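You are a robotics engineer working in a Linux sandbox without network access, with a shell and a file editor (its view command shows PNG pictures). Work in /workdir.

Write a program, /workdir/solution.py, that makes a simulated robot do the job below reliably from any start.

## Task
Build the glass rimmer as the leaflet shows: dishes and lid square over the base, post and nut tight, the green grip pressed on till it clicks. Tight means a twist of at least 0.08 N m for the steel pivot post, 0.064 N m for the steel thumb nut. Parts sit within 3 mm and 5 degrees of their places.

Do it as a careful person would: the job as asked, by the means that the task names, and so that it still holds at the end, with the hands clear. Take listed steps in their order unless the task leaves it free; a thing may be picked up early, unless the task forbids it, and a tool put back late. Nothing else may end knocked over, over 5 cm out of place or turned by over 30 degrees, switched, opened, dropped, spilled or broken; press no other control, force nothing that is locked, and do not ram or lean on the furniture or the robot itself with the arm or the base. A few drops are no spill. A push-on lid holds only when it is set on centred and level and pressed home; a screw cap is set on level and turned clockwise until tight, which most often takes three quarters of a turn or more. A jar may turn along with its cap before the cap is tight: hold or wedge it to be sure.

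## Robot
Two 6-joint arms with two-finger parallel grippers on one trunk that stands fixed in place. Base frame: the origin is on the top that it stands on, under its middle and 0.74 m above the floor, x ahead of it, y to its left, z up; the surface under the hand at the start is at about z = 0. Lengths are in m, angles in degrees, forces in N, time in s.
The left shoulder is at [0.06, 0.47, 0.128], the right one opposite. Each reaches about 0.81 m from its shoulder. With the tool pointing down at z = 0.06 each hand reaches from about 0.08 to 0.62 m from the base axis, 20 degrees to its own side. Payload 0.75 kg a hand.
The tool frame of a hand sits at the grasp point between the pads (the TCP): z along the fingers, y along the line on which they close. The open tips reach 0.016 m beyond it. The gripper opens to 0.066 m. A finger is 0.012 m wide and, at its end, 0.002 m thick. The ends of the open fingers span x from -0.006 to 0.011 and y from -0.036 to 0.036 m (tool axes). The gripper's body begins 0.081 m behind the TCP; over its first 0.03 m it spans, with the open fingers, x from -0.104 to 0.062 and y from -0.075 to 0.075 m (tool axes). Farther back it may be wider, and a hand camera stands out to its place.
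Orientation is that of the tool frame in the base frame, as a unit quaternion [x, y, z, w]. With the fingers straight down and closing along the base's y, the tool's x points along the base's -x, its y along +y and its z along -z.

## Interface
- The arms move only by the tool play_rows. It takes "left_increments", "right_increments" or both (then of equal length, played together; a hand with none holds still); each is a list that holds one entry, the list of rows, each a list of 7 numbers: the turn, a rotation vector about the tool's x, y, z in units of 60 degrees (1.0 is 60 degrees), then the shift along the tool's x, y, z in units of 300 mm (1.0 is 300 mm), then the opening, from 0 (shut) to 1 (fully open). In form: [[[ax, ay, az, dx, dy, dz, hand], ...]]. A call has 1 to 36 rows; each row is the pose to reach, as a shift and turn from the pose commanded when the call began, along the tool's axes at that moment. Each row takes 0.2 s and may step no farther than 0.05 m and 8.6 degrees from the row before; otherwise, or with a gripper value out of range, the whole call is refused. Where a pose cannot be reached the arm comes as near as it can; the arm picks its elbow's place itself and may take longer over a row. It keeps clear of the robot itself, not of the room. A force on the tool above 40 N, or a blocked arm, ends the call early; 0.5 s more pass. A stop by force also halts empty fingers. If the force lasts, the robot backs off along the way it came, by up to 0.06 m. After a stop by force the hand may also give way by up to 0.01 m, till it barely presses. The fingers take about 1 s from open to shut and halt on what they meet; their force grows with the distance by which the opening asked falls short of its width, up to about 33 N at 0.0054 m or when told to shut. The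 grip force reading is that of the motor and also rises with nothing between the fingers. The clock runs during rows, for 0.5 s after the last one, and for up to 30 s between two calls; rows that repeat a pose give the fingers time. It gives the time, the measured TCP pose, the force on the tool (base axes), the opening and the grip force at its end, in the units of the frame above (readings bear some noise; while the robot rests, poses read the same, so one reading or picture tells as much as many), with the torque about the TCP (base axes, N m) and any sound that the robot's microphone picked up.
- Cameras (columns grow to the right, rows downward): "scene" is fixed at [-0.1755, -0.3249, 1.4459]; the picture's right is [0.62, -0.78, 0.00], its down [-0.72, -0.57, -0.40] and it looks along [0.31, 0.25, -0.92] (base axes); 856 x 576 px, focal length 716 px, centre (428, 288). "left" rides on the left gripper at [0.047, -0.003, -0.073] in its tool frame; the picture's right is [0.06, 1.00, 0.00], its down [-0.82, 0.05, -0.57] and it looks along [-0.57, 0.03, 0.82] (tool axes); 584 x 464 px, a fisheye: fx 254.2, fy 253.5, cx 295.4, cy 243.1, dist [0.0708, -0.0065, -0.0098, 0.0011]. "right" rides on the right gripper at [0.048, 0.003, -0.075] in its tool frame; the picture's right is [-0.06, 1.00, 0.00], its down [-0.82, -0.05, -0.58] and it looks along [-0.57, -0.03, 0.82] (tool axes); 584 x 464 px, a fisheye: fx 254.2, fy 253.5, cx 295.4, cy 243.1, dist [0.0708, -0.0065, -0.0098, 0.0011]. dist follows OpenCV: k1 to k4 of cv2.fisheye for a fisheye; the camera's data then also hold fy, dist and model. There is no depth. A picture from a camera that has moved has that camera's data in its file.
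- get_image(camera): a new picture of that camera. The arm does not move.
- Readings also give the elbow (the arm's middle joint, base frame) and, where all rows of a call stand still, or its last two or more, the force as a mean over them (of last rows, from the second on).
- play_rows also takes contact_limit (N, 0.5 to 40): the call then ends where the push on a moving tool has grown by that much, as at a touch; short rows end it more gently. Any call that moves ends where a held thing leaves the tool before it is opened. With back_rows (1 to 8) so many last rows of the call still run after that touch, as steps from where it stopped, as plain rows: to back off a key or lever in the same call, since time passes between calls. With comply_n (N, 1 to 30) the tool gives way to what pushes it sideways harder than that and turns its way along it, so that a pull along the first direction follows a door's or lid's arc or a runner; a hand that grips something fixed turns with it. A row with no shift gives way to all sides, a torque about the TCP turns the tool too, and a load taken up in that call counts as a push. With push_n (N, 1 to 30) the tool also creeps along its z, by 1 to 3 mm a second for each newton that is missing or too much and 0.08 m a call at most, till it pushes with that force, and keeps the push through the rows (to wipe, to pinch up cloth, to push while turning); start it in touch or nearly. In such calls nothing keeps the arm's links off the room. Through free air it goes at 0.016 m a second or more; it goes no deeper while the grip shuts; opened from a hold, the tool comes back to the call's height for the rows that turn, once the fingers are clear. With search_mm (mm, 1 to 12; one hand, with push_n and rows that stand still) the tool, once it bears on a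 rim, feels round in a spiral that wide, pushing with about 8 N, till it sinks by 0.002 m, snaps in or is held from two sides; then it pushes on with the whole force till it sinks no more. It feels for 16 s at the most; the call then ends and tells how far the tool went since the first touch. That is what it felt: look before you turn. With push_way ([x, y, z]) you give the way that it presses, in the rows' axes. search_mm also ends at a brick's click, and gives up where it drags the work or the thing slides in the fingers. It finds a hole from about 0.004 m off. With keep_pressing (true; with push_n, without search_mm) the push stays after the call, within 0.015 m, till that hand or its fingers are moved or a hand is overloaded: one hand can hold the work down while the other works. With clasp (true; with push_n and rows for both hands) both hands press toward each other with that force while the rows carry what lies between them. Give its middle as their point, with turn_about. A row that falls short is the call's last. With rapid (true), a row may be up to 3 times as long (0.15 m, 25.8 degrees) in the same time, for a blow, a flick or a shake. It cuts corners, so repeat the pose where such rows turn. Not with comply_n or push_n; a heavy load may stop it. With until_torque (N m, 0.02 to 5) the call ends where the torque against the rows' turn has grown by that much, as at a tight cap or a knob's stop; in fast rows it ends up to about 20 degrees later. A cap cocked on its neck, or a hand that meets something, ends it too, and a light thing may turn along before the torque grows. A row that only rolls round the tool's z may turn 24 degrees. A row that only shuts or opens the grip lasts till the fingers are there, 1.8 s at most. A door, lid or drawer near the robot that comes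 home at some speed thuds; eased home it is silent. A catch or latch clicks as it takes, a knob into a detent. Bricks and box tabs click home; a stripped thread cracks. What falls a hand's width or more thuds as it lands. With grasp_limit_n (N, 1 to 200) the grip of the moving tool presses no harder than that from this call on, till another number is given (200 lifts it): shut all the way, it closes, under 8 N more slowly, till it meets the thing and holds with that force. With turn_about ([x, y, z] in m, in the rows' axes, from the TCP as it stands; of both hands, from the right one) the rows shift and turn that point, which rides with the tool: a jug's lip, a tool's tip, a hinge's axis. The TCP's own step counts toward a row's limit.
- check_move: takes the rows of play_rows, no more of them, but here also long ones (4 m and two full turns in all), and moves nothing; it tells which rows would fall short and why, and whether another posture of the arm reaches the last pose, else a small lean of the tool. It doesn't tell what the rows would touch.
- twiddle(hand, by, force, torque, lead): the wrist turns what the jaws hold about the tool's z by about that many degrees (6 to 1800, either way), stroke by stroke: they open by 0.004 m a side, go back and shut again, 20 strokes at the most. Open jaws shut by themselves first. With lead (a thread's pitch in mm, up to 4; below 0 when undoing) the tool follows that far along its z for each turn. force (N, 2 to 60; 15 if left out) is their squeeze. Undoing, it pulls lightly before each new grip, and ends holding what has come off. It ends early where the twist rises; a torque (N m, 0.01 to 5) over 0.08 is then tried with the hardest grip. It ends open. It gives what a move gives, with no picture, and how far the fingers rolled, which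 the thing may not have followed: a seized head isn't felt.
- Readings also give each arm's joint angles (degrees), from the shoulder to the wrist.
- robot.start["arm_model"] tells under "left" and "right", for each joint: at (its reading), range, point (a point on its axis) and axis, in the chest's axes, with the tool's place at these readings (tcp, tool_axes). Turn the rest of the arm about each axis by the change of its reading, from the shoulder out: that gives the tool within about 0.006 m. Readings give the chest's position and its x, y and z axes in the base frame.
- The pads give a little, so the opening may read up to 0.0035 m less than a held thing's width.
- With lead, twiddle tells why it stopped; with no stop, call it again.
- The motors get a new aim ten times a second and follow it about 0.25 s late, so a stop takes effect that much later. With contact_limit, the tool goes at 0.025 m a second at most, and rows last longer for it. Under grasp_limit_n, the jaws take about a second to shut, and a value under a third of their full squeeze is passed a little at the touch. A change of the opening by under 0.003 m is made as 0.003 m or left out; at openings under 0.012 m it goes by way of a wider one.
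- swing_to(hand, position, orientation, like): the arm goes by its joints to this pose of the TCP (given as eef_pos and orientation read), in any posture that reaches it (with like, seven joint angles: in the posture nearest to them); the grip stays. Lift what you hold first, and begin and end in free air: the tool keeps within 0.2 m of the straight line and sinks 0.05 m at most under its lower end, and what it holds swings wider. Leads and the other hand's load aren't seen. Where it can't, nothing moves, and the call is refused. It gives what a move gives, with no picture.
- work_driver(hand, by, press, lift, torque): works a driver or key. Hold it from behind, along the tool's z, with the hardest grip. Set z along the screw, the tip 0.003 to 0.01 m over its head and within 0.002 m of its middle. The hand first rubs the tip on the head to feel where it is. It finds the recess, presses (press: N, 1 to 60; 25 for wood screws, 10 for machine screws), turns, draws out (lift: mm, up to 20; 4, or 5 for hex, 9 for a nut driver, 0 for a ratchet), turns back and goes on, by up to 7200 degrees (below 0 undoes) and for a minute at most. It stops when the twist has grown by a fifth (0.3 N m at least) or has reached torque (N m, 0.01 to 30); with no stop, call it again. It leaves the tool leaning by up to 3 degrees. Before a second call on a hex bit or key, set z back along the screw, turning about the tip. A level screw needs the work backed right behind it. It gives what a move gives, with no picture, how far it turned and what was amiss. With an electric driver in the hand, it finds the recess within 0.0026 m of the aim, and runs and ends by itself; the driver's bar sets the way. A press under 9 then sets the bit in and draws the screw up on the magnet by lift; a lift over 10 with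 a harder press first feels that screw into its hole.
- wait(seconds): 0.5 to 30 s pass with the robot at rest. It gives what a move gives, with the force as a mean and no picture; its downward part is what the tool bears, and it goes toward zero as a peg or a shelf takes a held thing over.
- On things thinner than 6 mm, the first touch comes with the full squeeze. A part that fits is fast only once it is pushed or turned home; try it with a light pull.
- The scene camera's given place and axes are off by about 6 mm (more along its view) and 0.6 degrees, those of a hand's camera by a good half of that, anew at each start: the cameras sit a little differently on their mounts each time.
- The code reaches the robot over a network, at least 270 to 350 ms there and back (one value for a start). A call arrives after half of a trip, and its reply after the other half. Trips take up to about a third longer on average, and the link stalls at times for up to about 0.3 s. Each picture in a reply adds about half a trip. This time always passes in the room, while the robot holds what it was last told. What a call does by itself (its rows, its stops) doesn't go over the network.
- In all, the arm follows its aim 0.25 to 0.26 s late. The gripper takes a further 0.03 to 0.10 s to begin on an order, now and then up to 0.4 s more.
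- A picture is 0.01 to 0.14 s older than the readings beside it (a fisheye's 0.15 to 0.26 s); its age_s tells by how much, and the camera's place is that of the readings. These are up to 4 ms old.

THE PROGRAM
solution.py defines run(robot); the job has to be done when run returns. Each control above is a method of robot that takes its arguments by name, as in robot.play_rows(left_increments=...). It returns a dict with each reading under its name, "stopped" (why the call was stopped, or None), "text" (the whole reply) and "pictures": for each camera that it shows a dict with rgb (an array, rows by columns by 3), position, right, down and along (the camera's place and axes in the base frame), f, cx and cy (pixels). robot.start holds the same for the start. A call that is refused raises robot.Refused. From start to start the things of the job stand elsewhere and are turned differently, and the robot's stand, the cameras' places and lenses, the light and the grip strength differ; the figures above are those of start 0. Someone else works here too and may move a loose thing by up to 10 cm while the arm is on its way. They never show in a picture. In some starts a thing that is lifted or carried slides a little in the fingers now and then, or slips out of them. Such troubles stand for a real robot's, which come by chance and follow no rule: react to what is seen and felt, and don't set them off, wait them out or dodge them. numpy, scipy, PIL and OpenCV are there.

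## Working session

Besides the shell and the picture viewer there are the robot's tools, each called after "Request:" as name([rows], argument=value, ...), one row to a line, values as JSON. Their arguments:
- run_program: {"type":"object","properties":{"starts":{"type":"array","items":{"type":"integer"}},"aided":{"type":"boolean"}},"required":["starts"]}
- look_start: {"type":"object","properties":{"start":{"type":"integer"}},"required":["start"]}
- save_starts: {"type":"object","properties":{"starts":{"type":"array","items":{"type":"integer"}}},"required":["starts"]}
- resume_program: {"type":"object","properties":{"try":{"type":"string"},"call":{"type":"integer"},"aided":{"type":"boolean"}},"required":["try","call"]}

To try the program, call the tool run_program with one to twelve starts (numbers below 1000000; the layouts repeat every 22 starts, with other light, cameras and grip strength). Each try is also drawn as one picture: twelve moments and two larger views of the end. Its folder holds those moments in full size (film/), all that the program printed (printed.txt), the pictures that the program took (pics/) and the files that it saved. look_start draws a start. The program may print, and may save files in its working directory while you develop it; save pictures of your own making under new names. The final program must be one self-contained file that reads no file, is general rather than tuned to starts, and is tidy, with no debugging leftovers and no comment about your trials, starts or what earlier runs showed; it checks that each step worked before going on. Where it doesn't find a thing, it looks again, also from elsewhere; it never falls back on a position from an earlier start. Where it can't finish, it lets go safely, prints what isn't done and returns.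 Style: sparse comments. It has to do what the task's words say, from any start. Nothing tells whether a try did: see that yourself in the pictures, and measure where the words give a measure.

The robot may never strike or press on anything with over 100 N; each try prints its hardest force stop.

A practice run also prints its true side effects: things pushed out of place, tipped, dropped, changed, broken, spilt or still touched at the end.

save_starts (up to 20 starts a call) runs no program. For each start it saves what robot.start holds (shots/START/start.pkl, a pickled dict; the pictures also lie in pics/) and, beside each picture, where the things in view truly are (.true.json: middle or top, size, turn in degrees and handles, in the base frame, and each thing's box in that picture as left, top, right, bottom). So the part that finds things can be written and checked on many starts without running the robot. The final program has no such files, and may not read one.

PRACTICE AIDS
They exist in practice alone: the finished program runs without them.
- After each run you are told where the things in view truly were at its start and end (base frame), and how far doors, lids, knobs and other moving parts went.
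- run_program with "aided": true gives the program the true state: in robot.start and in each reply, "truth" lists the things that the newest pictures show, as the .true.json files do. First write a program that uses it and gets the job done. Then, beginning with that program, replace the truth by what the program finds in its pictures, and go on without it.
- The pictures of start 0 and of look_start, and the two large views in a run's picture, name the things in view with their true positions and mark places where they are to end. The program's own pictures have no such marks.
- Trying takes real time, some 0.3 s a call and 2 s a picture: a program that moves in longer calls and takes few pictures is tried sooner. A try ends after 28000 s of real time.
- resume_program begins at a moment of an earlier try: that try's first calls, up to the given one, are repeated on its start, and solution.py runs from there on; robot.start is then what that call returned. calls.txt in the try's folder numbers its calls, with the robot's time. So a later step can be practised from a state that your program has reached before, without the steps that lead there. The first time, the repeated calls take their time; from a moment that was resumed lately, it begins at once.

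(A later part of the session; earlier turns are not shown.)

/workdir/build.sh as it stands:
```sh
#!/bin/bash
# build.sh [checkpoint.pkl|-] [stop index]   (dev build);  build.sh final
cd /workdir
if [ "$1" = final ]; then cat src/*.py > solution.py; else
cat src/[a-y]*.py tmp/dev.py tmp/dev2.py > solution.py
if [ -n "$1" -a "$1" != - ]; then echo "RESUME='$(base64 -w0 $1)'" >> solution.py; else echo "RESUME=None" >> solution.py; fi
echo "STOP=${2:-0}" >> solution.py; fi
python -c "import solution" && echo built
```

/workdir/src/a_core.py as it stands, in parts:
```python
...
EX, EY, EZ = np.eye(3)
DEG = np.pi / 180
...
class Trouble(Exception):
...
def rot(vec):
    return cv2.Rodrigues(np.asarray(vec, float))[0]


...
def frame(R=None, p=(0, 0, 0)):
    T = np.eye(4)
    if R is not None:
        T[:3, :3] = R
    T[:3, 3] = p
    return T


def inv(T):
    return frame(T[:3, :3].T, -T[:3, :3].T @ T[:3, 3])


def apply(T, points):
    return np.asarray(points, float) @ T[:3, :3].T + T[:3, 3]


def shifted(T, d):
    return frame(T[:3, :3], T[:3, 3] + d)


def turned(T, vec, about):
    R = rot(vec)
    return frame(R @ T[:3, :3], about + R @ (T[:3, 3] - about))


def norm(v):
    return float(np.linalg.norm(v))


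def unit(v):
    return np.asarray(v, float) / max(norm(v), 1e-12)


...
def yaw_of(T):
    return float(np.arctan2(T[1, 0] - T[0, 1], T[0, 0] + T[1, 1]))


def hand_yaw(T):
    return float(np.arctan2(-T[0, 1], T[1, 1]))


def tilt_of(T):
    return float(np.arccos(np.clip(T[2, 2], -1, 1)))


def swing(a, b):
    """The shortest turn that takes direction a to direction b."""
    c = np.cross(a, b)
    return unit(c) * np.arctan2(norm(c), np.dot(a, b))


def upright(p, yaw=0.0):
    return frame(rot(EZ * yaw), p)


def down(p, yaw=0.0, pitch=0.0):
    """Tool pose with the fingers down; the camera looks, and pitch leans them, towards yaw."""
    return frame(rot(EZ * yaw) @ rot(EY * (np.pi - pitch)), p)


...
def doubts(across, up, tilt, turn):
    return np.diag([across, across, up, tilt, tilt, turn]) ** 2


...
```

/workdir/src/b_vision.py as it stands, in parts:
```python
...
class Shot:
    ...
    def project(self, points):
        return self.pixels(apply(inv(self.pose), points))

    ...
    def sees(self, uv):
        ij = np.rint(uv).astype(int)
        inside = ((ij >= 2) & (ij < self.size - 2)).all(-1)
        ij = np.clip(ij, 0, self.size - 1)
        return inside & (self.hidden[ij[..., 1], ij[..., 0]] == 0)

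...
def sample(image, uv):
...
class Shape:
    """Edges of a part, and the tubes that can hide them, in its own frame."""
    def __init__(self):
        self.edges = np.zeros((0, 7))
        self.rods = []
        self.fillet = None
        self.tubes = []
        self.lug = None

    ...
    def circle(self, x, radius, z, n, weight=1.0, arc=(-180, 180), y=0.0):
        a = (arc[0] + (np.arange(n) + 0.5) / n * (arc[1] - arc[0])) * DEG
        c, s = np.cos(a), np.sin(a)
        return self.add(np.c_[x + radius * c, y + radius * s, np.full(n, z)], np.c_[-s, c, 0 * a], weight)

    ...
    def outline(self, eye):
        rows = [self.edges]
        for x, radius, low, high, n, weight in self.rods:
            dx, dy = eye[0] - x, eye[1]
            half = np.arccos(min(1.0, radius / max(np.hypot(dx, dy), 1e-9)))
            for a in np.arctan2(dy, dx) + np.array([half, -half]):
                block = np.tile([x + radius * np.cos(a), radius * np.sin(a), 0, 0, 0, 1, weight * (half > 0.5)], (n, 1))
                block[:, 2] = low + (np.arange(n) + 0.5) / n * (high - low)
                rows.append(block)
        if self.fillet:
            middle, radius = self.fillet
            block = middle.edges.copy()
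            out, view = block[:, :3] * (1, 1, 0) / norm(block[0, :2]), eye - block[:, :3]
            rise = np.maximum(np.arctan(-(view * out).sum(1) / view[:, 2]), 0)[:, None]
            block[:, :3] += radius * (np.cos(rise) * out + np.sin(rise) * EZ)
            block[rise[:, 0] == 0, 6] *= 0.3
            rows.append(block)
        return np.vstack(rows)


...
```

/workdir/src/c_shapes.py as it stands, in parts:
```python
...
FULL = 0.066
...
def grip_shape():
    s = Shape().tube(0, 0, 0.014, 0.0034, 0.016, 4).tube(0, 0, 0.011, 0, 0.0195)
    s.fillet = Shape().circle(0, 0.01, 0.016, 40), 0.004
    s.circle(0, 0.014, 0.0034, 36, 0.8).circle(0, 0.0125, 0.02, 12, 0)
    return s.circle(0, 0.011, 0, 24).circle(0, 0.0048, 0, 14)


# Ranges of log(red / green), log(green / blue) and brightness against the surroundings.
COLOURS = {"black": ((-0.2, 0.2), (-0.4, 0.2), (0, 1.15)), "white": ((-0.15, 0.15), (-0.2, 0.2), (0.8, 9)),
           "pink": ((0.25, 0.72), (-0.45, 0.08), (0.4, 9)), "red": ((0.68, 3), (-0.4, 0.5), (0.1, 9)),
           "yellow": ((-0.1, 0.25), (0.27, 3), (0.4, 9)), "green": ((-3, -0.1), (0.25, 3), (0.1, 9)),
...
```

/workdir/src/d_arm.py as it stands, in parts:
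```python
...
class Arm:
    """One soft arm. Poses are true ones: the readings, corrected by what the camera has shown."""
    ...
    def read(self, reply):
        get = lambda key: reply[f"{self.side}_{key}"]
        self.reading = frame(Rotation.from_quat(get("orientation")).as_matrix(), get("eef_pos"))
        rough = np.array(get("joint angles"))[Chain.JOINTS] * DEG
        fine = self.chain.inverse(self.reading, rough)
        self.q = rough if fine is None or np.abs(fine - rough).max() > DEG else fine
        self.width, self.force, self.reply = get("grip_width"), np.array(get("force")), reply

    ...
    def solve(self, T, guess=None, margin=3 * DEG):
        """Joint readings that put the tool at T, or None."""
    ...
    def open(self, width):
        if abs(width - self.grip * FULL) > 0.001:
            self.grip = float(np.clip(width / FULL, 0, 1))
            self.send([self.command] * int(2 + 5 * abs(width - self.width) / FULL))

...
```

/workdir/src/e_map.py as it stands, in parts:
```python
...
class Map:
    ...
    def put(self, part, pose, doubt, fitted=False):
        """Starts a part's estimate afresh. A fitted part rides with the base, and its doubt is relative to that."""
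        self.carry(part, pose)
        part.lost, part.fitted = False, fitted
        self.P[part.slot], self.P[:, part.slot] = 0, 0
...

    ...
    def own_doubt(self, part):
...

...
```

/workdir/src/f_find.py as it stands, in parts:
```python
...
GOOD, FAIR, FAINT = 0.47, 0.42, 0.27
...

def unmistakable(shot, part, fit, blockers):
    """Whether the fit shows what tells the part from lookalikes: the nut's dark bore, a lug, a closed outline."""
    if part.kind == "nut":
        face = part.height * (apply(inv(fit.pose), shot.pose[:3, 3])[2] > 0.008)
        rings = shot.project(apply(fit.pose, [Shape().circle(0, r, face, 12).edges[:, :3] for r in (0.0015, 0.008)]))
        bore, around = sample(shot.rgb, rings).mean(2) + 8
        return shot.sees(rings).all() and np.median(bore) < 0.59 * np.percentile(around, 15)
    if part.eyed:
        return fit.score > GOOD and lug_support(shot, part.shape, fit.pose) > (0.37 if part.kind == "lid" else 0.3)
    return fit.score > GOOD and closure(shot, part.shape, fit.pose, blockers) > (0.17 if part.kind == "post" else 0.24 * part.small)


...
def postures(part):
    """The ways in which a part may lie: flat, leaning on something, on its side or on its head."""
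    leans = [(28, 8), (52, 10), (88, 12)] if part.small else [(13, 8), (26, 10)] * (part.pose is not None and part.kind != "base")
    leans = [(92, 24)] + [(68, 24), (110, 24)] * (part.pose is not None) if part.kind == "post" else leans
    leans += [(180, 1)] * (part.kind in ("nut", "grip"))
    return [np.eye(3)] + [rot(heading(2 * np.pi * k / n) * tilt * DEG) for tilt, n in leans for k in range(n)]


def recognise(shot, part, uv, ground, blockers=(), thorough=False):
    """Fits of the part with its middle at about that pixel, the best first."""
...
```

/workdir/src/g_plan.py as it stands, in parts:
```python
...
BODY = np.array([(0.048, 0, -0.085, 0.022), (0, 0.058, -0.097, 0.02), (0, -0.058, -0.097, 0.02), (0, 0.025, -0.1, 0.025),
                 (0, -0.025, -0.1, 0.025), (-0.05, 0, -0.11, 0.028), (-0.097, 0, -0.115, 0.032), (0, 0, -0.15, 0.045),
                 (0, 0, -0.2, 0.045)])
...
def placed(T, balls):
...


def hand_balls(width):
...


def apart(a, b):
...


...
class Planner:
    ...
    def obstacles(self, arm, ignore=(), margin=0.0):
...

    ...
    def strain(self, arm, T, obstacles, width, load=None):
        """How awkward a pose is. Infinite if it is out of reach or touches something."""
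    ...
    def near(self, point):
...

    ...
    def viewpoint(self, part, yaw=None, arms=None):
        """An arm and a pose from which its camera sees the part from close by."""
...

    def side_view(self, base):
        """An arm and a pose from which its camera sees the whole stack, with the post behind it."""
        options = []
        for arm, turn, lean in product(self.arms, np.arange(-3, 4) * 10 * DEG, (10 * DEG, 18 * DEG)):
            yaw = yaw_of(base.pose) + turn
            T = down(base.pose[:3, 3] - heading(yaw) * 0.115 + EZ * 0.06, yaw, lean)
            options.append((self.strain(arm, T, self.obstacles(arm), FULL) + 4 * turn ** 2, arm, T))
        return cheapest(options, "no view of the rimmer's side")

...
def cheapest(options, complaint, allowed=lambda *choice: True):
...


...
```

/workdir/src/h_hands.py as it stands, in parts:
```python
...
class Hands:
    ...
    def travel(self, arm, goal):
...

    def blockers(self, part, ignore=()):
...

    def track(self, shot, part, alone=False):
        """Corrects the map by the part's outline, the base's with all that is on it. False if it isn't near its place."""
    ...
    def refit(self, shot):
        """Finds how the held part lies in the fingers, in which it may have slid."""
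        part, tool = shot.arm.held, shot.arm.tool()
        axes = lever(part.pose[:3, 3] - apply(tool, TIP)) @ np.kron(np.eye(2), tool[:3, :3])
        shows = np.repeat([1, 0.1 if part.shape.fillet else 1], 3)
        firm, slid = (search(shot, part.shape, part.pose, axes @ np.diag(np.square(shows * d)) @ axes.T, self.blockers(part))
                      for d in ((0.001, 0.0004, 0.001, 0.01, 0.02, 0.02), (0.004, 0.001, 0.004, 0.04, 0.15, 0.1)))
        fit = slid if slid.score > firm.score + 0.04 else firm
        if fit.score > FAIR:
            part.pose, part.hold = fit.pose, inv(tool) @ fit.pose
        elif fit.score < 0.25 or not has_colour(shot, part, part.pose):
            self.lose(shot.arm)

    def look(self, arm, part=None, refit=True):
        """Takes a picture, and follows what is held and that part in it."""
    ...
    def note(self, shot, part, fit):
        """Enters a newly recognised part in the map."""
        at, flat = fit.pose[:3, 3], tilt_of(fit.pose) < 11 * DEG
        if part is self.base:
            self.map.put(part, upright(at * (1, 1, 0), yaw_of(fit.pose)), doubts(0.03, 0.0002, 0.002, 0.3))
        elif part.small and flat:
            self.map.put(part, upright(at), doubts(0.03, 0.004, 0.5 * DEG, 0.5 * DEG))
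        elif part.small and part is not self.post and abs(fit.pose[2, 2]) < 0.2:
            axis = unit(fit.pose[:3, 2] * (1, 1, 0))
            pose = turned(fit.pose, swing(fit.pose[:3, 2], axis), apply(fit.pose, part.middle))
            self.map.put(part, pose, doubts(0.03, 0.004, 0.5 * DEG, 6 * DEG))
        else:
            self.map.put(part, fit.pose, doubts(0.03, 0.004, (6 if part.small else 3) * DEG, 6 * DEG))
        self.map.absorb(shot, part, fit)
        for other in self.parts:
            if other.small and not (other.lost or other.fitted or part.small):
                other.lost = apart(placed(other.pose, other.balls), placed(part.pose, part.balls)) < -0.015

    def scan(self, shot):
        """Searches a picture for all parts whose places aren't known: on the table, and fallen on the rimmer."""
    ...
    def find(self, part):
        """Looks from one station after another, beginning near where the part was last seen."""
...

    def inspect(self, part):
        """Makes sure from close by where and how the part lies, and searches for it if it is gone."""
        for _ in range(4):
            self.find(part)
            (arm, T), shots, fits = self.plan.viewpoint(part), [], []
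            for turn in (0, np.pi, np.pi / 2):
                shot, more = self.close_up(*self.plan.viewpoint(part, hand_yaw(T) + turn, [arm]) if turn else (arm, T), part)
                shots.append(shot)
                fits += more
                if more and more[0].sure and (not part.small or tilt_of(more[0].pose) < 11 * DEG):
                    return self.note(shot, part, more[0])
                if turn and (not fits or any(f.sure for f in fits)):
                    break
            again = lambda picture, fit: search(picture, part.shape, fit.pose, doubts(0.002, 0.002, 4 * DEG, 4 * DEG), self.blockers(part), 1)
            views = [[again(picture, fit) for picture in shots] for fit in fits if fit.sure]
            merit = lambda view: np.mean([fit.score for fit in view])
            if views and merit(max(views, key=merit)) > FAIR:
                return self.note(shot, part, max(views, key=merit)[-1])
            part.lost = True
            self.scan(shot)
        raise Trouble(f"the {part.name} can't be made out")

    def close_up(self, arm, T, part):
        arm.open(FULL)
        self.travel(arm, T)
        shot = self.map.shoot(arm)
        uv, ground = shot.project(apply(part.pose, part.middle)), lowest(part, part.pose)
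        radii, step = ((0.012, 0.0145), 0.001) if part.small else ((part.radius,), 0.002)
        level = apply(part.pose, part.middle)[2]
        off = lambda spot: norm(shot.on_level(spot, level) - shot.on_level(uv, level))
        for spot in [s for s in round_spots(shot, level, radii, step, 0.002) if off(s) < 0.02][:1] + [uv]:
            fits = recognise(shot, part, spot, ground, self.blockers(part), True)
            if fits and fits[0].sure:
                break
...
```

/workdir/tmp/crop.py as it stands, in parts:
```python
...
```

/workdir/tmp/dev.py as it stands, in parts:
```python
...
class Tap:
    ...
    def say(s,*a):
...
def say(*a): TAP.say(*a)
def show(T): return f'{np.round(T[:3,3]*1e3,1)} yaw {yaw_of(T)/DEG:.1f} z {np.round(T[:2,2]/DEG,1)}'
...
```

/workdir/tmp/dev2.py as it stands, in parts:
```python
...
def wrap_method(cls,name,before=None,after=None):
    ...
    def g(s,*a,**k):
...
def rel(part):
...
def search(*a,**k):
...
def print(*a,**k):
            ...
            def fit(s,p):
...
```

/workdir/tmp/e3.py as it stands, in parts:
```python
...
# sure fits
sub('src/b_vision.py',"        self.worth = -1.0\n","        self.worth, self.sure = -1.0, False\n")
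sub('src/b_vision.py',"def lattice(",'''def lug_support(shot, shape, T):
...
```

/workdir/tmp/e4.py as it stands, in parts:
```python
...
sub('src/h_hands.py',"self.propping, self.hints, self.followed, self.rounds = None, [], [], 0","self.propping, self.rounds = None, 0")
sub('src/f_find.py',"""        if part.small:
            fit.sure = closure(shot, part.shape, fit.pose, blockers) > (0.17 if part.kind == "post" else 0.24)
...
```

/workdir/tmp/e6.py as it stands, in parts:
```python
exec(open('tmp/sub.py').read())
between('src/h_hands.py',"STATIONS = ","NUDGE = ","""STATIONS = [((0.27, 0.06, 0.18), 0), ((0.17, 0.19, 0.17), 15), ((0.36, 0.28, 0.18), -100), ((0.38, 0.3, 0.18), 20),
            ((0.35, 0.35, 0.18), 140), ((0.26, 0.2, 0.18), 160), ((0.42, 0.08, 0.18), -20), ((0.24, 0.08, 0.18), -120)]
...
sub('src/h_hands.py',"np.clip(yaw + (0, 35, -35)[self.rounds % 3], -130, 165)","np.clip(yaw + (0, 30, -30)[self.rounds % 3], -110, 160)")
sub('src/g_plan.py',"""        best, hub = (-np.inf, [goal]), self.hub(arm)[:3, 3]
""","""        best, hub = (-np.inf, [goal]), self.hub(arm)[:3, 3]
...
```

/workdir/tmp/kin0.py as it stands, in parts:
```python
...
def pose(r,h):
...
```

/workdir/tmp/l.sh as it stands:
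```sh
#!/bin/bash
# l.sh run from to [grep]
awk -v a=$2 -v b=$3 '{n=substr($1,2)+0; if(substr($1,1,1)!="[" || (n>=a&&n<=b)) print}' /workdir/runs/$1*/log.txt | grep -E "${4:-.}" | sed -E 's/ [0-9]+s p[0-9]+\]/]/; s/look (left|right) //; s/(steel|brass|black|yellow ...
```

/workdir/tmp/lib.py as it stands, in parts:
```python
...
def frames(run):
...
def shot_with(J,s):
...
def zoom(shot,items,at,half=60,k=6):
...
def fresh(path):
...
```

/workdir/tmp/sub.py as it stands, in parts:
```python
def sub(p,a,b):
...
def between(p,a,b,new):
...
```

View /workdir/tmp/a.png

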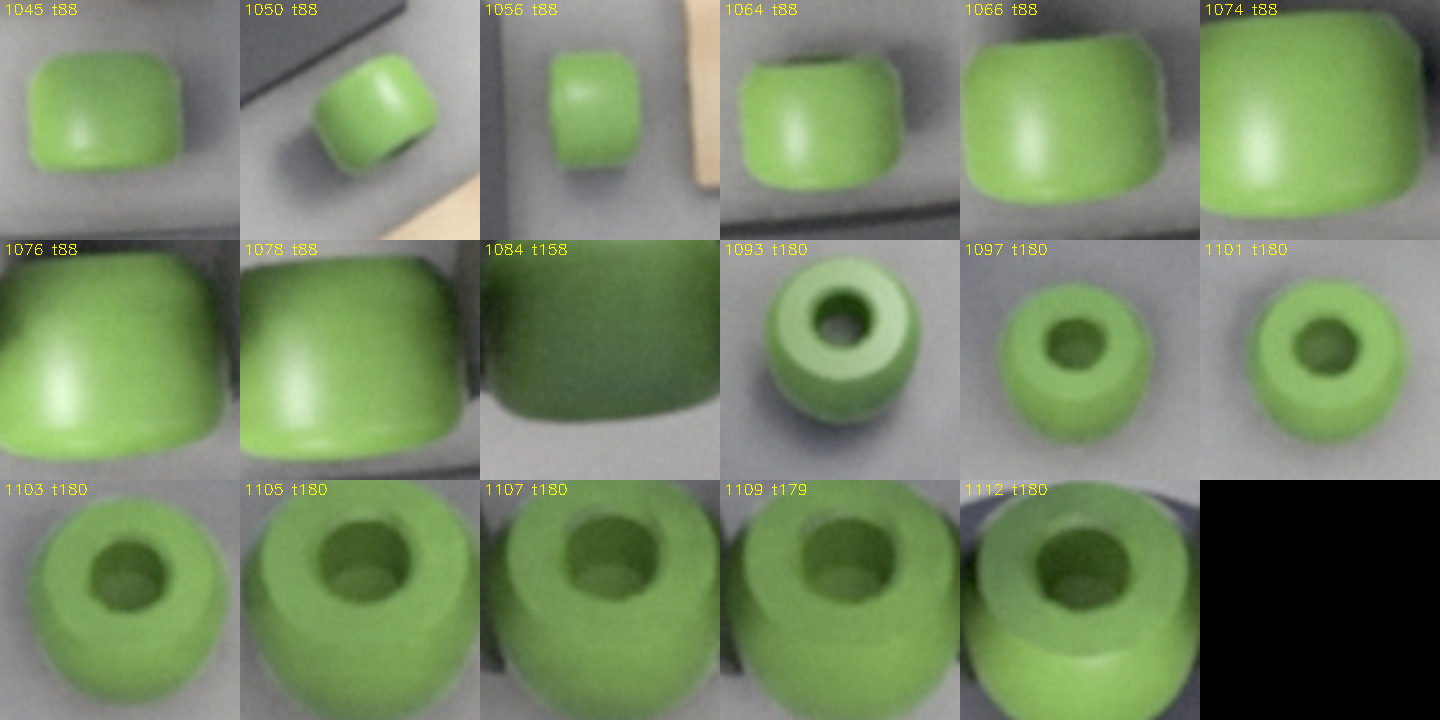

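```bash
cd /workdir
cat > tmp/e1.py <<'E'
exec(open('tmp/sub.py').read())
between('src/f_find.py','def unmistakable','    if part.eyed:','''def hollowness(shot, part, T):
    """How much darker the middle of the end that faces the camera is than the rest of that end."""
    face = part.height * (apply(inv(T), shot.pose[:3, 3])[2] > part.height / 2)
    rings = shot.project(apply(T, [Shape().circle(0, r, face, 12).edges[:, :3] for r in (0.0015, 0.008)]))
    bore, around = sample(shot.rgb, rings).mean(2) + 8
    return (1 - np.median(bore) / np.percentile(around, 15)) * shot.sees(rings).all()


def unmistakable(shot, part, fit, blockers):
    """Whether the fit shows what tells the part from lookalikes: the nut's dark bore, a lug, a closed outline."""
    if part.kind == "nut":
        return hollowness(shot, part, fit.pose) > 0.41
''')
sub('src/g_plan.py','''    def side_view(self, base):''','''    def end_view(self, part):
        """An arm and a pose from which its camera sees one end of a part that lies on its side."""
        point, options = apply(part.pose, part.middle), []
        for arm, end, yaw, lean in product(self.near(point), (0.1, -0.1), np.arange(12) * 30 * DEG, (0, 20 * DEG, -20 * DEG)):
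            eye, T = point + end * part.pose[:3, 2] + EZ * 0.14, down((0, 0, 0), yaw, lean)
            T = shifted(T, eye - (T @ arm.mount)[:3, 3])
            sight = np.c_[np.linspace(eye, point, 20), np.linspace(0, 0.015, 20)]
            if unit(point - eye) @ (T @ arm.mount)[:3, 2] > 0.7 and apart(sight, placed(T, hand_balls(FULL)[len(BODY):])) > 0:
                options.append((self.strain(arm, T, self.obstacles(arm, margin=0.01), FULL), arm, T))
        return cheapest(options, f"no view of the {part.name}'s end", Arm.may_go)

    def side_view(self, base):''')
E
cat tmp/sub.py; python tmp/e1.py; cat > tmp/t14.py <<'E'
exec(open('/workdir/tmp/lib.py').read())
st,F=frames('042_start98');J=fresh('042_start98/ck_grip_1039');g=J.grip
for n in F:
    if 1039<n<1107:
        s=F[n];t=[x for x in s['truth'] if 'grip' in x['name']]
        if not t: continue
        shot=shot_with(J,s);uv=shot.project(np.array(t[0]['centre']))
        fits=recognise(shot,g,uv,0.0,(),True)
        print(n,t[0]['tilt'],[(round(f.score,2),round(tilt_of(f.pose)/DEG),round(hollowness(shot,g,f.pose),2)) for f in fits])
g.pose=frame(rot(EY*-np.pi/2),(0.195,-0.453,0.014));g.lost=False
t=time.time();a,T=J.plan.end_view(g);print(a.side,show(T),hand_yaw(T)/DEG,a.solve(T)/DEG,time.time()-t)
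# upright grips
for run in ['040_start95','040_start104','040_start89','040_start90','040_start93','040_start96','040_start99','040_start103','040_start105']:
    st,F=frames(run);ck=sorted(glob.glob(f'runs/{run}*/ck_grip*'))[0];J=fresh(ck);k=int(ck.split('_')[-1][:-4]);out=[]
    for n in [n for n in F if n>k][:4]:
        s=F[n];t=[x for x in s['truth'] if 'grip' in x['name']]
        if not t: continue
        shot=shot_with(J,s);uv=shot.project(np.array(t[0]['centre']))
        fits=recognise(shot,J.grip,uv,t[0]['foot_top_z'][0],(),True)
        out+=[(round(f.score,2),round(tilt_of(f.pose)/DEG),round(float(hollowness(shot,J.grip,f.pose)),2)) for f in fits[:1]]
    print(run,out)
E
python tmp/t14.py
```

```text
def sub(p,a,b):
    p='/workdir/'+p;s=open(p).read();assert s.count(a)==1,(p,s.count(a),a);open(p,'w').write(s.replace(a,b))
def between(p,a,b,new):
    p='/workdir/'+p;s=open(p).read();i=s.index(a);j=s.index(b,i+1) if b else len(s);open(p,'w').write(s[:i]+new+s[j:])
1045 88 [(np.float64(0.43), 85, np.float64(-0.04))]
1050 88 [(np.float64(0.5), 62, np.float64(-0.21)), (np.float64(0.43), 23, np.float64(-0.46)), (np.float64(0.43), 39, np.float64(-0.36)), (np.float64(0.42), 20, np.float64(-0.35))]
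1056 88 [(np.float64(0.48), 93, np.float64(-0.15)), (np.float64(0.43), 86, np.float64(-0.18))]
1064 88 []
1066 88 [(np.float64(0.51), 87, np.float64(-0.02))]
1074 88 []
1076 88 []
1078 88 []
1084 158 []
1093 180 [(np.float64(0.55), 179, np.float64(0.74)), (np.float64(0.48), 27, np.float64(0.17)), (np.float64(0.49), 43, np.float64(-1.59)), (np.float64(0.44), 28, np.float64(0.01))]
1097 180 [(np.float64(0.54), 2, np.float64(0.52)), (np.float64(0.46), 30, np.float64(-0.02)), (np.float64(0.43), 179, np.float64(0.54)), (np.float64(0.43), 26, np.float64(0.39)), (np.float64(0.43), 33, np.float64(-0.46))]
1101 180 [(np.float64(0.55), 1, np.float64(0.5)), (np.float64(0.52), 25, np.float64(0.44)), (np.float64(0.5), 22, np.float64(0.51)), (np.float64(0.5), 20, np.float64(0.47)), (np.float64(0.43), 178, np.float64(0.49))]
1103 180 [(np.float64(0.53), 2, np.float64(0.47)), (np.float64(0.47), 26, np.float64(0.34)), (np.float64(0.46), 30, np.float64(0.26)), (np.float64(0.45), 31, np.float64(0.14))]
1105 180 [(np.float64(0.46), 2, np.float64(0.51)), (np.float64(0.43), 30, np.float64(0.18))]
right [ 265.6 -414.3   82.7] yaw 0.0 z [-0.  0.] 119.99999999999999 [  14.6  -19.9  139.6    0.8   60.9 -104.3] 0.08487248420715332
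040_start95 [(np.float64(0.66), 25, -0.08), (np.float64(0.57), 33, -0.31), (np.float64(0.65), 26, -0.07), (np.float64(0.65), 29, -0.08)]
040_start104 [(np.float64(0.56), 1, -0.04), (np.float64(0.57), 26, -0.06), (np.float64(0.48), 1, -0.04), (np.float64(0.5), 1, -0.05)]
040_start89 [(np.float64(0.73), 0, -0.15), (np.float64(0.67), 1, -0.17), (np.float64(0.7), 4, -0.15), (np.float64(0.56), 21, -0.05)]
040_start90 [(np.float64(0.68), 2, -0.16), (np.float64(0.66), 2, -0.15), (np.float64(0.68), 4, -0.19), (np.float64(0.59), 2, -0.08)]
040_start93 [(np.float64(0.74), 0, -0.16), (np.float64(0.71), 1, -0.16), (np.float64(0.76), 4, -0.07), (np.float64(0.69), 1, -0.07)]
040_start96 [(np.float64(0.75), 0, -0.11), (np.float64(0.73), 1, -0.12), (np.float64(0.71), 3, -0.18), (np.float64(0.65), 1, -0.08)]
040_start99 [(np.float64(0.66), 0, -0.11), (np.float64(0.67), 1, -0.13), (np.float64(0.7), 4, -0.08), (np.float64(0.61), 1, -0.06)]
040_start103 [(np.float64(0.61), 0, -0.12), (np.float64(0.64), 2, -0.16), (np.float64(0.59), 1, -0.12), (np.float64(0.57), 1, -0.09)]
040_start105 [(np.float64(0.69), 0, -0.17), (np.float64(0.69), 1, -0.18), (np.float64(0.66), 1, -0.14), (np.float64(0.59), 1, -0.08)]
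```

```bash
cd /workdir && cat > tmp/t15.py <<'E'
exec(open('/workdir/tmp/lib.py').read())
st,F=frames('042_start98');J=fresh('042_start98/ck_grip_1039');g=J.grip
ims=[]
for n in (1045,1050,1056,1066,1093,1103):
    s=F[n];t=[x for x in s['truth'] if 'grip' in x['name']][0];shot=shot_with(J,s);c=np.array(t['centre'])
    R=rot(EY*-np.pi/2) if t['tilt']<100 else rot(EY*np.pi)
    T=frame(R,c-R@g.middle);f=search(shot,g.shape,T,doubts(.004,.003,3*DEG,6*DEG))
    print(n,round(f.score,2),np.round(f.pose[:3,2],2),round(hollowness(shot,g,f.pose),2))
    ims.append(zoom(shot,[(g.shape,f.pose)],shot.project(apply(f.pose,g.middle)),40,6))
cv2.imwrite('tmp/a.png',np.vstack([np.hstack(ims[i:i+3]) for i in range(0,len(ims),3)]))
E
python tmp/t15.py
```

```text
1045 0.42 [-1.   0.   0.1] -0.01
1050 0.47 [-1.  -0.   0.1] -0.02
1056 0.43 [-1.  0.  0.] -0.18
1066 0.51 [-1.  -0.   0.1] -0.03
1093 0.55 [-0. -0. -1.] 0.74
1103 0.38 [ 0. -0. -1.] 0.47
```

View /workdir/tmp/a.png

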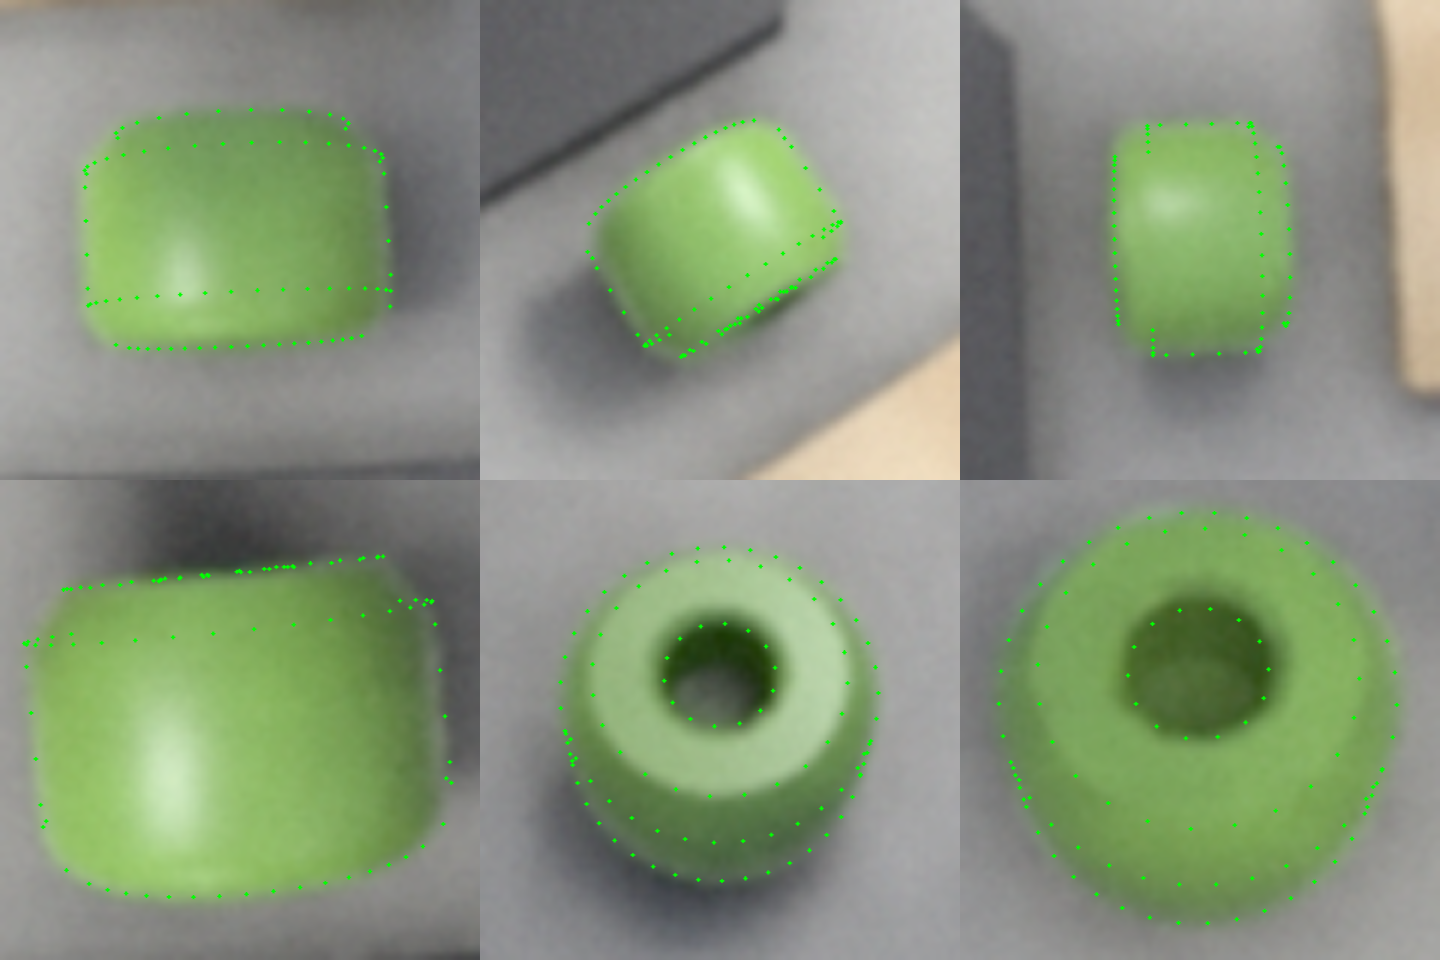

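```bash
cd /workdir && cat > tmp/e1.py <<'E'
exec(open('tmp/sub.py').read())
sub('src/b_vision.py','self.fillet = None','self.fillets = []')
between('src/b_vision.py','        if self.fillet:','        return np.vstack(rows)','''        for middle, radius, low, high in self.fillets:
            block = middle.edges.copy()
            out, view = block[:, :3] * (1, 1, 0) / norm(block[0, :2]), eye - block[:, :3]
            slope = np.arctan(-(view * out).sum(1) / view[:, 2])
            rise = np.clip(slope, low * DEG, high * DEG)
            block[:, :3] += radius * (np.cos(rise)[:, None] * out + np.sin(rise)[:, None] * EZ)
            block[rise != slope, 6] *= 0.3 * max(0, unit(eye - EZ * 0.03)[2])
            rows.append(block)
''')
between('src/c_shapes.py','    s.fillet = ','\n\n# Ranges','''    s.fillets = [(Shape().circle(0, 0.01, 0.016, 40), 0.004, 0, 90), (Shape().circle(0, 0.014, 0.0034, 36, 0.8), 0, -50, 0)]
    s.circle(0, 0.014, 0.0034, 12, 0).circle(0, 0.0125, 0.02, 12, 0)
    return s.circle(0, 0.011, 0, 24, 0.7).circle(0, 0.0052, 0, 14)
''')
sub('src/h_hands.py','part.shape.fillet else','part.shape.fillets else')
sub('src/h_hands.py','''        raise Trouble(f"the {part.name} can't be made out")
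''','''        raise Trouble(f"the {part.name} can't be made out")

    def tell_ends(self, shot, part):
        """The grip looks much the same either way up, but for the hole in its underside."""
        facing = lambda: unit(shot.pose[:3, 3] - apply(part.pose, part.middle)) @ part.pose[:3, 2]
        if abs(facing()) < 0.45:
            arm, T = self.plan.end_view(part)
            self.travel(arm, T)
            shot = self.look(arm, part)
        if (hollowness(shot, part, part.pose) > 0.2) != (facing() < 0):
            self.map.put(part, part.pose @ turned(np.eye(4), EX * np.pi, part.middle), self.map.own_doubt(part) + doubts(0.003, 0.002, 0, 0))
            self.track(shot, part)
''')
E
python tmp/e1.py; python tmp/t15.py; python tmp/t14.py
```

```text
1045 0.54 [-1.   0.   0.1] -0.0
1050 0.56 [-1.  -0.   0.1] -0.01
1056 0.55 [-1.  0.  0.] -0.2
1066 0.62 [-1.  -0.   0.1] -0.01
1093 0.62 [-0. -0. -1.] 0.74
1103 0.49 [-0. -0. -1.] 0.48
1045 88 [(np.float64(0.54), 85, np.float64(-0.03)), (np.float64(0.49), 95, np.float64(0.01))]
1050 88 [(np.float64(0.59), 81, np.float64(-0.03)), (np.float64(0.56), 61, np.float64(-0.23)), (np.float64(0.54), 88, np.float64(-0.03))]
1056 88 [(np.float64(0.57), 93, np.float64(-0.16)), (np.float64(0.56), 85, np.float64(-0.18))]
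1064 88 [(np.float64(0.6), 81, np.float64(0.01)), (np.float64(0.51), 54, np.float64(-0.19)), (np.float64(0.43), 48, np.float64(-0.23))]
1066 88 [(np.float64(0.62), 87, np.float64(-0.03)), (np.float64(0.52), 90, np.float64(-0.25)), (np.float64(0.46), 56, np.float64(-0.19))]
1074 88 [(np.float64(0.63), 89, np.float64(-0.29)), (np.float64(0.56), 82, np.float64(-0.27))]
1076 88 [(np.float64(0.58), 87, np.float64(-0.44)), (np.float64(0.46), 81, np.float64(-0.69))]
1078 88 []
1084 158 []
1093 180 [(np.float64(0.61), 179, np.float64(0.74)), (np.float64(0.5), 28, np.float64(0.15)), (np.float64(0.44), 25, np.float64(0.1)), (np.float64(0.42), 89, np.float64(-0.0))]
1097 180 [(np.float64(0.54), 2, np.float64(0.52)), (np.float64(0.55), 179, np.float64(0.53)), (np.float64(0.45), 30, np.float64(0.06)), (np.float64(0.43), 27, np.float64(0.36)), (np.float64(0.43), 33, np.float64(-0.4))]
1101 180 [(np.float64(0.55), 1, np.float64(0.5)), (np.float64(0.54), 179, np.float64(0.49)), (np.float64(0.51), 25, np.float64(0.44)), (np.float64(0.46), 59, np.float64(-0.48)), (np.float64(0.42), 31, np.float64(0.37))]
1103 180 [(np.float64(0.53), 2, np.float64(0.47)), (np.float64(0.49), 179, np.float64(0.48)), (np.float64(0.45), 29, np.float64(0.25))]
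1105 180 [(np.float64(0.46), 2, np.float64(0.5)), (np.float64(0.46), 178, np.float64(0.51))]
right [ 265.6 -414.3   82.7] yaw 0.0 z [-0.  0.] 119.99999999999999 [  14.6  -19.9  139.6    0.8   60.9 -104.3] 0.08054709434509277
040_start95 [(np.float64(0.65), 25, -0.07), (np.float64(0.57), 43, -0.52), (np.float64(0.65), 27, -0.1), (np.float64(0.64), 29, -0.08)]
040_start104 [(np.float64(0.56), 1, -0.03), (np.float64(0.57), 24, -0.07), (np.float64(0.48), 0, -0.05), (np.float64(0.51), 1, -0.05)]
040_start89 [(np.float64(0.73), 0, -0.15), (np.float64(0.67), 1, -0.17), (np.float64(0.71), 4, -0.15), (np.float64(0.58), 22, -0.05)]
040_start90 [(np.float64(0.69), 1, -0.16), (np.float64(0.67), 2, -0.15), (np.float64(0.68), 4, -0.19), (np.float64(0.61), 1, -0.09)]
040_start93 [(np.float64(0.74), 0, -0.16), (np.float64(0.72), 1, -0.16), (np.float64(0.76), 4, -0.07), (np.float64(0.69), 1, -0.07)]
040_start96 [(np.float64(0.75), 0, -0.11), (np.float64(0.73), 1, -0.12), (np.float64(0.71), 3, -0.18), (np.float64(0.66), 1, -0.08)]
040_start99 [(np.float64(0.66), 0, -0.11), (np.float64(0.67), 1, -0.13), (np.float64(0.7), 4, -0.08), (np.float64(0.63), 1, -0.06)]
040_start103 [(np.float64(0.61), 0, -0.12), (np.float64(0.65), 2, -0.16), (np.float64(0.59), 1, -0.12), (np.float64(0.58), 1, -0.1)]
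040_start105 [(np.float64(0.69), 0, -0.17), (np.float64(0.69), 1, -0.18), (np.float64(0.66), 1, -0.14), (np.float64(0.58), 1, -0.08)]
```

```bash
cd /workdir && grep -hE "NOTE green|TAKE .* green" runs/040_start*/log.txt | cut -c1-130 | head -40
```

```text
[24 68s p8]  NOTE green grip 0.62 [ 361. -453.    5.] err [ 1.7  1.9 -4.3]
[223 539s p54]  NOTE green grip 0.63 [ 360. -459.    7.] err [ 2.1 -4.2 -2. ]
[509 1125s p106]  NOTE green grip 0.64 [ 361. -458.    6.] err [ 2.5 -3.5 -2.7]
[958 2093s p225]  NOTE green grip 0.63 [ 360. -459.    7.] err [ 1.8 -3.6 -2.3]
[1345 2981s p331]  NOTE green grip 0.64 [ 360. -459.    6.] err [ 1.6 -3.5 -2.6]
[28 83s p8]  NOTE green grip 0.55 [ 211. -451.   16.] err [5.6 3.  3.6] tilt 45/0
[1021 2059s p236]  NOTE green grip 0.63 [ 206. -448.    7.] err [-2.4  0.5 -1.9]
[1023 2059s p236] TAKE right green grip direct yaw 8 lean 10 [  9. -17. 151.   0.  56.   0.]
[23 68s p7]  NOTE green grip 0.63 [ 372. -461.    5.] err [ 2.6  6.5 -4.3]
[938 1665s p175]  NOTE green grip 0.56 [ 375. -468.    2.] err [ 6.6 -0.3 -6.7]
[938 1665s p175] TAKE right green grip direct yaw -126 lean 0 [ -0.   4. 127.   0.  48. 123.]
[23 72s p7]  NOTE green grip 0.53 [ 213. -441.    6.] err [ 9.3 -1.8 -2.8]
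[342 757s p70]  NOTE green grip 0.57 [ 208. -445.    7.] err [ 3.7 -6.3 -1.9]
[978 1948s p215]  NOTE green grip 0.69 [ 204. -442.    8.] err [-0.1 -2.8 -1.3]
[980 1948s p215] TAKE right green grip direct yaw 7 lean 10 [  9. -17. 150.   4.  57.   3.]
[23 71s p7]  NOTE green grip 0.65 [ 222. -439.    9.] err [-1.8 -2.8 -0.1]
[802 1487s p175]  NOTE green grip 0.72 [ 222. -437.    9.] err [-1.7 -0.9 -0.5]
[804 1487s p175] TAKE right green grip direct yaw 10 lean 10 [ 11. -14. 147.   2.  56.   3.]
[22 65s p7]  NOTE green grip 0.63 [ 251. -450.    8.] err [ 3.5 -0.8 -0.8]
[798 1458s p174]  NOTE green grip 0.67 [ 250. -449.   10.] err [3.4 0.1 1.4]
[800 1458s p174] TAKE right green grip direct yaw 3 lean 10 [  7.  -9. 142.  -2.  57.   3.]
[23 68s p7]  NOTE green grip 0.61 [ 233. -439.    9.] err [-6.7  1.7 -0.4]
[796 1444s p161]  NOTE green grip 0.74 [ 232. -443.    8.] err [-5.9 -3.5 -0.6]
[798 1444s p161] TAKE right green grip direct yaw 14 lean 10 [ 11. -12. 146.  -1.  54.  -7.]
[23 67s p7]  NOTE green grip 0.63 [ 375. -454.    5.] err [ 5.2 -9.4 -4. ]
[602 1323s p152]  NOTE green grip 0.71 [ 377. -444.   11.] err [7.7 1.  1.9]
[756 1883s p212]  NOTE green grip 0.75 [ 383. -450.    6.] err [14.5 -5.4 -3.4]
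[19 48s p5]  NOTE green grip 0.73 [ 373. -419.    7.] err [ 11.9 -13.2  -2.4]
[977 1718s p194]  NOTE green grip 0.45 [ 362. -404.   11.] err [-1.1  0.8  0.9] tilt 24/0
[977 1718s p194] TAKE right green grip direct yaw 14 lean 4 [ 12.   1. 130.   0.  45.   3.]
[988 1747s p197]  NOTE green grip 0.64 [ 355. -404.   10.] err [-2.6  0.7  0.4] tilt 14/0
[988 1747s p197] TAKE right green grip direct yaw 144 lean 4 [  11.    4.  126.    3.   52. -130.]
[23 70s p7]  NOTE green grip 0.66 [ 240. -470.    9.] err [ 5.4  0.3 -0. ]
[122 404s p36]  NOTE green grip 0.65 [ 239. -469.    9.] err [ 4.1  1.3 -0.3]
[910 1862s p198]  NOTE green grip 0.75 [ 240. -468.    9.] err [5.2 2.3 0.2]
[912 1862s p198] TAKE right green grip direct yaw 3 lean 10 [  2. -11. 144.  -3.  58.   1.]
[28 82s p9]  NOTE green grip 0.56 [ 181. -451.    5.] err [-4.2  2.4  1.2] tilt 0/88
[23 66s p7]  NOTE green grip 0.54 [ 205. -459.   13.] err [-5.6  1.4  0.1] tilt 51/0
[924 1619s p182]  NOTE green grip 0.66 [ 212. -459.    9.] err [-6.4 -1.  -0.4]
[926 1619s p182] TAKE right green grip direct yaw 10 lean 10 [  7. -16. 150.  -3.  55.  -4.]
```

```bash
cd /workdir && W=170 tmp/l.sh 040_start95 960 1030 | grep -v settle | head -30; cat > tmp/t15.py <<'E'
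exec(open('/workdir/tmp/lib.py').read())
run='040_start95';st,F=frames(run);ck=sorted(glob.glob(f'runs/{run}*/ck_grip*'))[0];J=fresh(ck);k=int(ck.split('_')[-1][:-4]);g=J.grip
ims=[]
for n in [n for n in F if n>k][:4]:
    s=F[n];t=[x for x in s['truth'] if 'grip' in x['name']][0];shot=shot_with(J,s);c=np.array(t['centre'])
    T=frame(None,c-g.middle);f=search(shot,g.shape,T,doubts(.004,.003,1*DEG,1*DEG))
    fits=recognise(shot,g,shot.project(c),.009,(),True)
    print(n,round(f.score,2),np.round(f.pose[:3,2],2),[(round(float(f.score),2),round(tilt_of(f.pose)/DEG)) for f in fits])
    ims.append(zoom(shot,[(g.shape,f.pose),(g.shape,fits[0].pose)],shot.project(apply(f.pose,g.middle)),40,5))
cv2.imwrite('tmp/a.png',np.hstack(ims))
E
python tmp/t15.py
```

```text
[968] see base 0.50 s0.87 64 0 0 56 0 50 0 0 0 74 62 d [-1 -1.9 0 ] err [2.2 -0.7 0.1] yaw 1.7 skews 0.5 0.2 0.3 -0.3
[968] rolls 17 28 *28 *27 *33 *29 *24 *19 *17 *39 *41
[968] FIX nut [-0.1 0.3 -1.2] TRUE [187 19 101.] yaw -45.0 0 base [266 0 0.] yaw 166.0 0
[969] == checkpoint grip
[969] FIT grip cpu 119
[969] INSPECT grip
[977] NOTE grip 0.45 [362 -404 11.] err [-1.1 0.8 0.9] 24/0
[977] TAKE right grip direct yaw 14 lean 4 [12 1 130 0 45 3.]
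[980] see grip 0.00/0.14 s0.00 MISS d [0 0 0.] err [-1.1 0.8 0.9] 24/0 
[980] TROUBLE the grip isn't where it was ['build', 'attempt', 'fit', 'fit_grip', 'pick', 'take', 'look']
[983] == checkpoint grip
[983] FIT grip cpu 121
[983] INSPECT grip
[988] NOTE grip 0.64 [355 -404 10.] err [-2.6 0.7 0.4] 14/0
[988] TAKE right grip direct yaw 144 lean 4 [11 4 126 3 52 -130.]
[991] see grip 0.73 s1.00 d [0.1 -0.1 0.1] err [-2.6 0.7 0.5] 13/0 
[993] see grip 0.62 s1.00 d [0.1 0.2 -0.6] err [-2.6 0.9 -0 ] 12/0 
[995] see grip 0.61 s1.00 d [0.1 -0 -0.6] err [-2.7 1 -0.6] 11/0 
[996] width 0.0264 27.0
[997] held grip 0.47/0.58 s0.71 d [2.9 -0.1 -3.8][-0 0 0.]err [-1.2 -0.8 3.1] 11/0
[999] held grip 0.53/0.55 s0.69 d [-0.2 0 0.3][0 -0 0.]err [-1 -1.3 2.2] 11/0
[1004] held grip 0.66/0.69 s0.69 d [0.5 -0 -1.4][0 0 0.]err [-0.8 -2 3.7] 1/10
[1004] see base 0.58 s0.72 0 0 0 0 0 0 0 59 0 69 63 d [-1.9 -1.2 0 ] err [0.3 -1.9 0.1] yaw 0.5 skews 0.5 0.2 0.2 0.3
[1004] MATE grip 0.118
[1014] held grip 0.66/0.66 s0.69 d [0.1 0 -0.2][0 0 0.]err [-0.2 -1.3 3.6] 1/11
[1014] see base 0.56 s0.60 0 0 0 0 0 0 0 0 0 73 62 d [0.1 0.1 0 ] err [0.4 -1.8 0.1] yaw 0.5 skews 0.5 0.2 0.2 0.3
[1023] held grip 0.69/0.69 s0.68 d [-0 -0 0.][0 0 0.]err [-0.1 -1.1 3.4] 1/11
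[1023] see base 0.57 s0.60 0 0 0 0 0 0 0 0 0 71 63 d [0.1 0.1 0 ] err [0.5 -1.7 0.1] yaw 0.5 skews 0.5 0.2 0.2 0.3
975 0.59 [0. 0. 1.] [(0.65, 25), (0.64, 26), (0.64, 24), (0.59, 1), (0.49, 56), (0.44, 41)]
977 0.51 [0. 0. 1.] [(0.57, 43), (0.55, 33), (0.51, 25), (0.5, 50), (0.51, 1), (0.46, 23)]
980 0.58 [-0.  0.  1.] [(0.65, 27), (0.65, 26), (0.58, 1), (0.59, 23), (0.49, 54), (0.46, 38)]
986 0.6 [0. 0. 1.] [(0.64, 29), (0.59, 1), (0.64, 28), (0.63, 27), (0.6, 8), (0.53, 15)]
```

View /workdir/tmp/a.png

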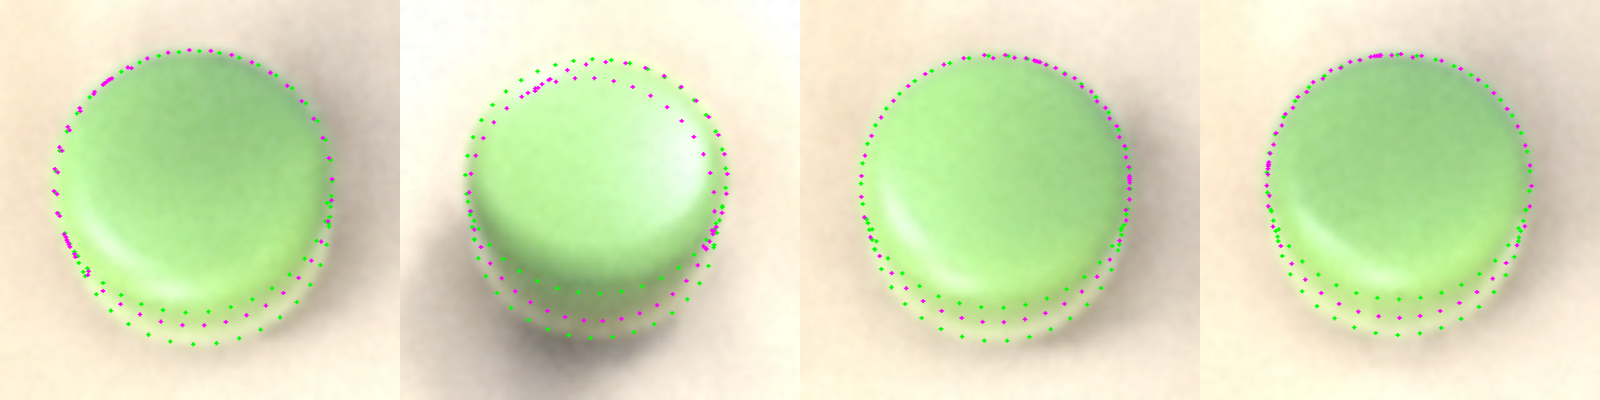

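```bash
cd /workdir && cat > tmp/e1.py <<'E'
exec(open('tmp/sub.py').read())
between('src/f_find.py','    leans = [(28, 8)','    return [np.eye(3)]','''    moved = part.pose is not None
    leans = {"base": [], "grip": [(90, 12)], "post": [(92, 24)] + [(68, 24), (110, 24)] * moved,
             "spacer": [(28, 8), (52, 10), (88, 12)], "nut": [(28, 8), (52, 10), (88, 12), (180, 1)],
             }.get(part.kind, [(13, 8), (26, 10)] * moved)
''')
between('src/h_hands.py','        at, flat = fit.pose[:3, 3], tilt_of','        else:\n            self.map.put(part, fit.pose','''        at, axis = fit.pose[:3, 3], fit.pose[:3, 2]
        settled = lambda way: turned(fit.pose, swing(axis, unit(way)), apply(fit.pose, part.middle))
        if part is self.base:
            self.map.put(part, upright(at * (1, 1, 0), yaw_of(fit.pose)), doubts(0.03, 0.0002, 0.002, 0.3))
        elif part.small and abs(axis[2]) > 0.98:
            self.map.put(part, settled(axis * EZ), doubts(0.03, 0.004, 0.5 * DEG, 0.5 * DEG))
        elif part.small and part is not self.post and abs(axis[2]) < (0.5 if part is self.grip else 0.2):
            self.map.put(part, settled(axis * (1, 1, 0)), doubts(0.03, 0.004, 0.5 * DEG, 6 * DEG))
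''')
between('src/h_hands.py','    def inspect(self, part):','    def tell_ends','''    def inspect(self, part):
        """Makes sure from close by where and how the part lies, and searches for it if it is gone."""
        for _ in range(4):
            self.find(part)
            shot, fit = self.study(part)
            if fit:
                self.note(shot, part, fit)
                return part is self.grip and self.tell_ends(shot, part)
            part.lost = True
            self.scan(shot)
        raise Trouble(f"the {part.name} can't be made out")

    def study(self, part):
        """The last close picture and the part's fit in it. What doesn't plainly lie flat is seen from more sides."""
        (arm, T), shots, fits = self.plan.viewpoint(part), [], []
        for turn in (0, np.pi, np.pi / 2):
            shot, more = self.close_up(*self.plan.viewpoint(part, hand_yaw(T) + turn, [arm]) if turn else (arm, T), part)
            shots.append(shot)
            fits += more
            if more and more[0].sure and (not part.small or tilt_of(more[0].pose) < 11 * DEG):
                return shot, more[0]
            if turn and (not fits or any(f.sure for f in fits)):
                break
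        again = lambda picture, fit: search(picture, part.shape, fit.pose, doubts(0.002, 0.002, 4 * DEG, 4 * DEG), self.blockers(part), 1)
        views = [[again(picture, fit) for picture in shots] for fit in fits if fit.sure]
        merit = lambda view: np.mean([fit.score for fit in view])
        return shot, max(views, key=merit)[-1] if views and max(map(merit, views)) > FAIR else None

''')
sub('src/h_hands.py','''                return part is self.grip and self.tell_ends(shot, part)
''','''                if part is self.grip:
                    self.tell_ends(shot, part)
                return
''')
E
python tmp/e1.py; cat >> tmp/dev2.py <<'E'
wrap_method(Hands,'tell_ends',None,lambda c,r,s,shot,p:say('ENDS',np.round(p.pose[:3,2],2),rel(p)))
E
./build.sh runs/042_start98/ck_grip_1039.pkl
```

```text
built
```

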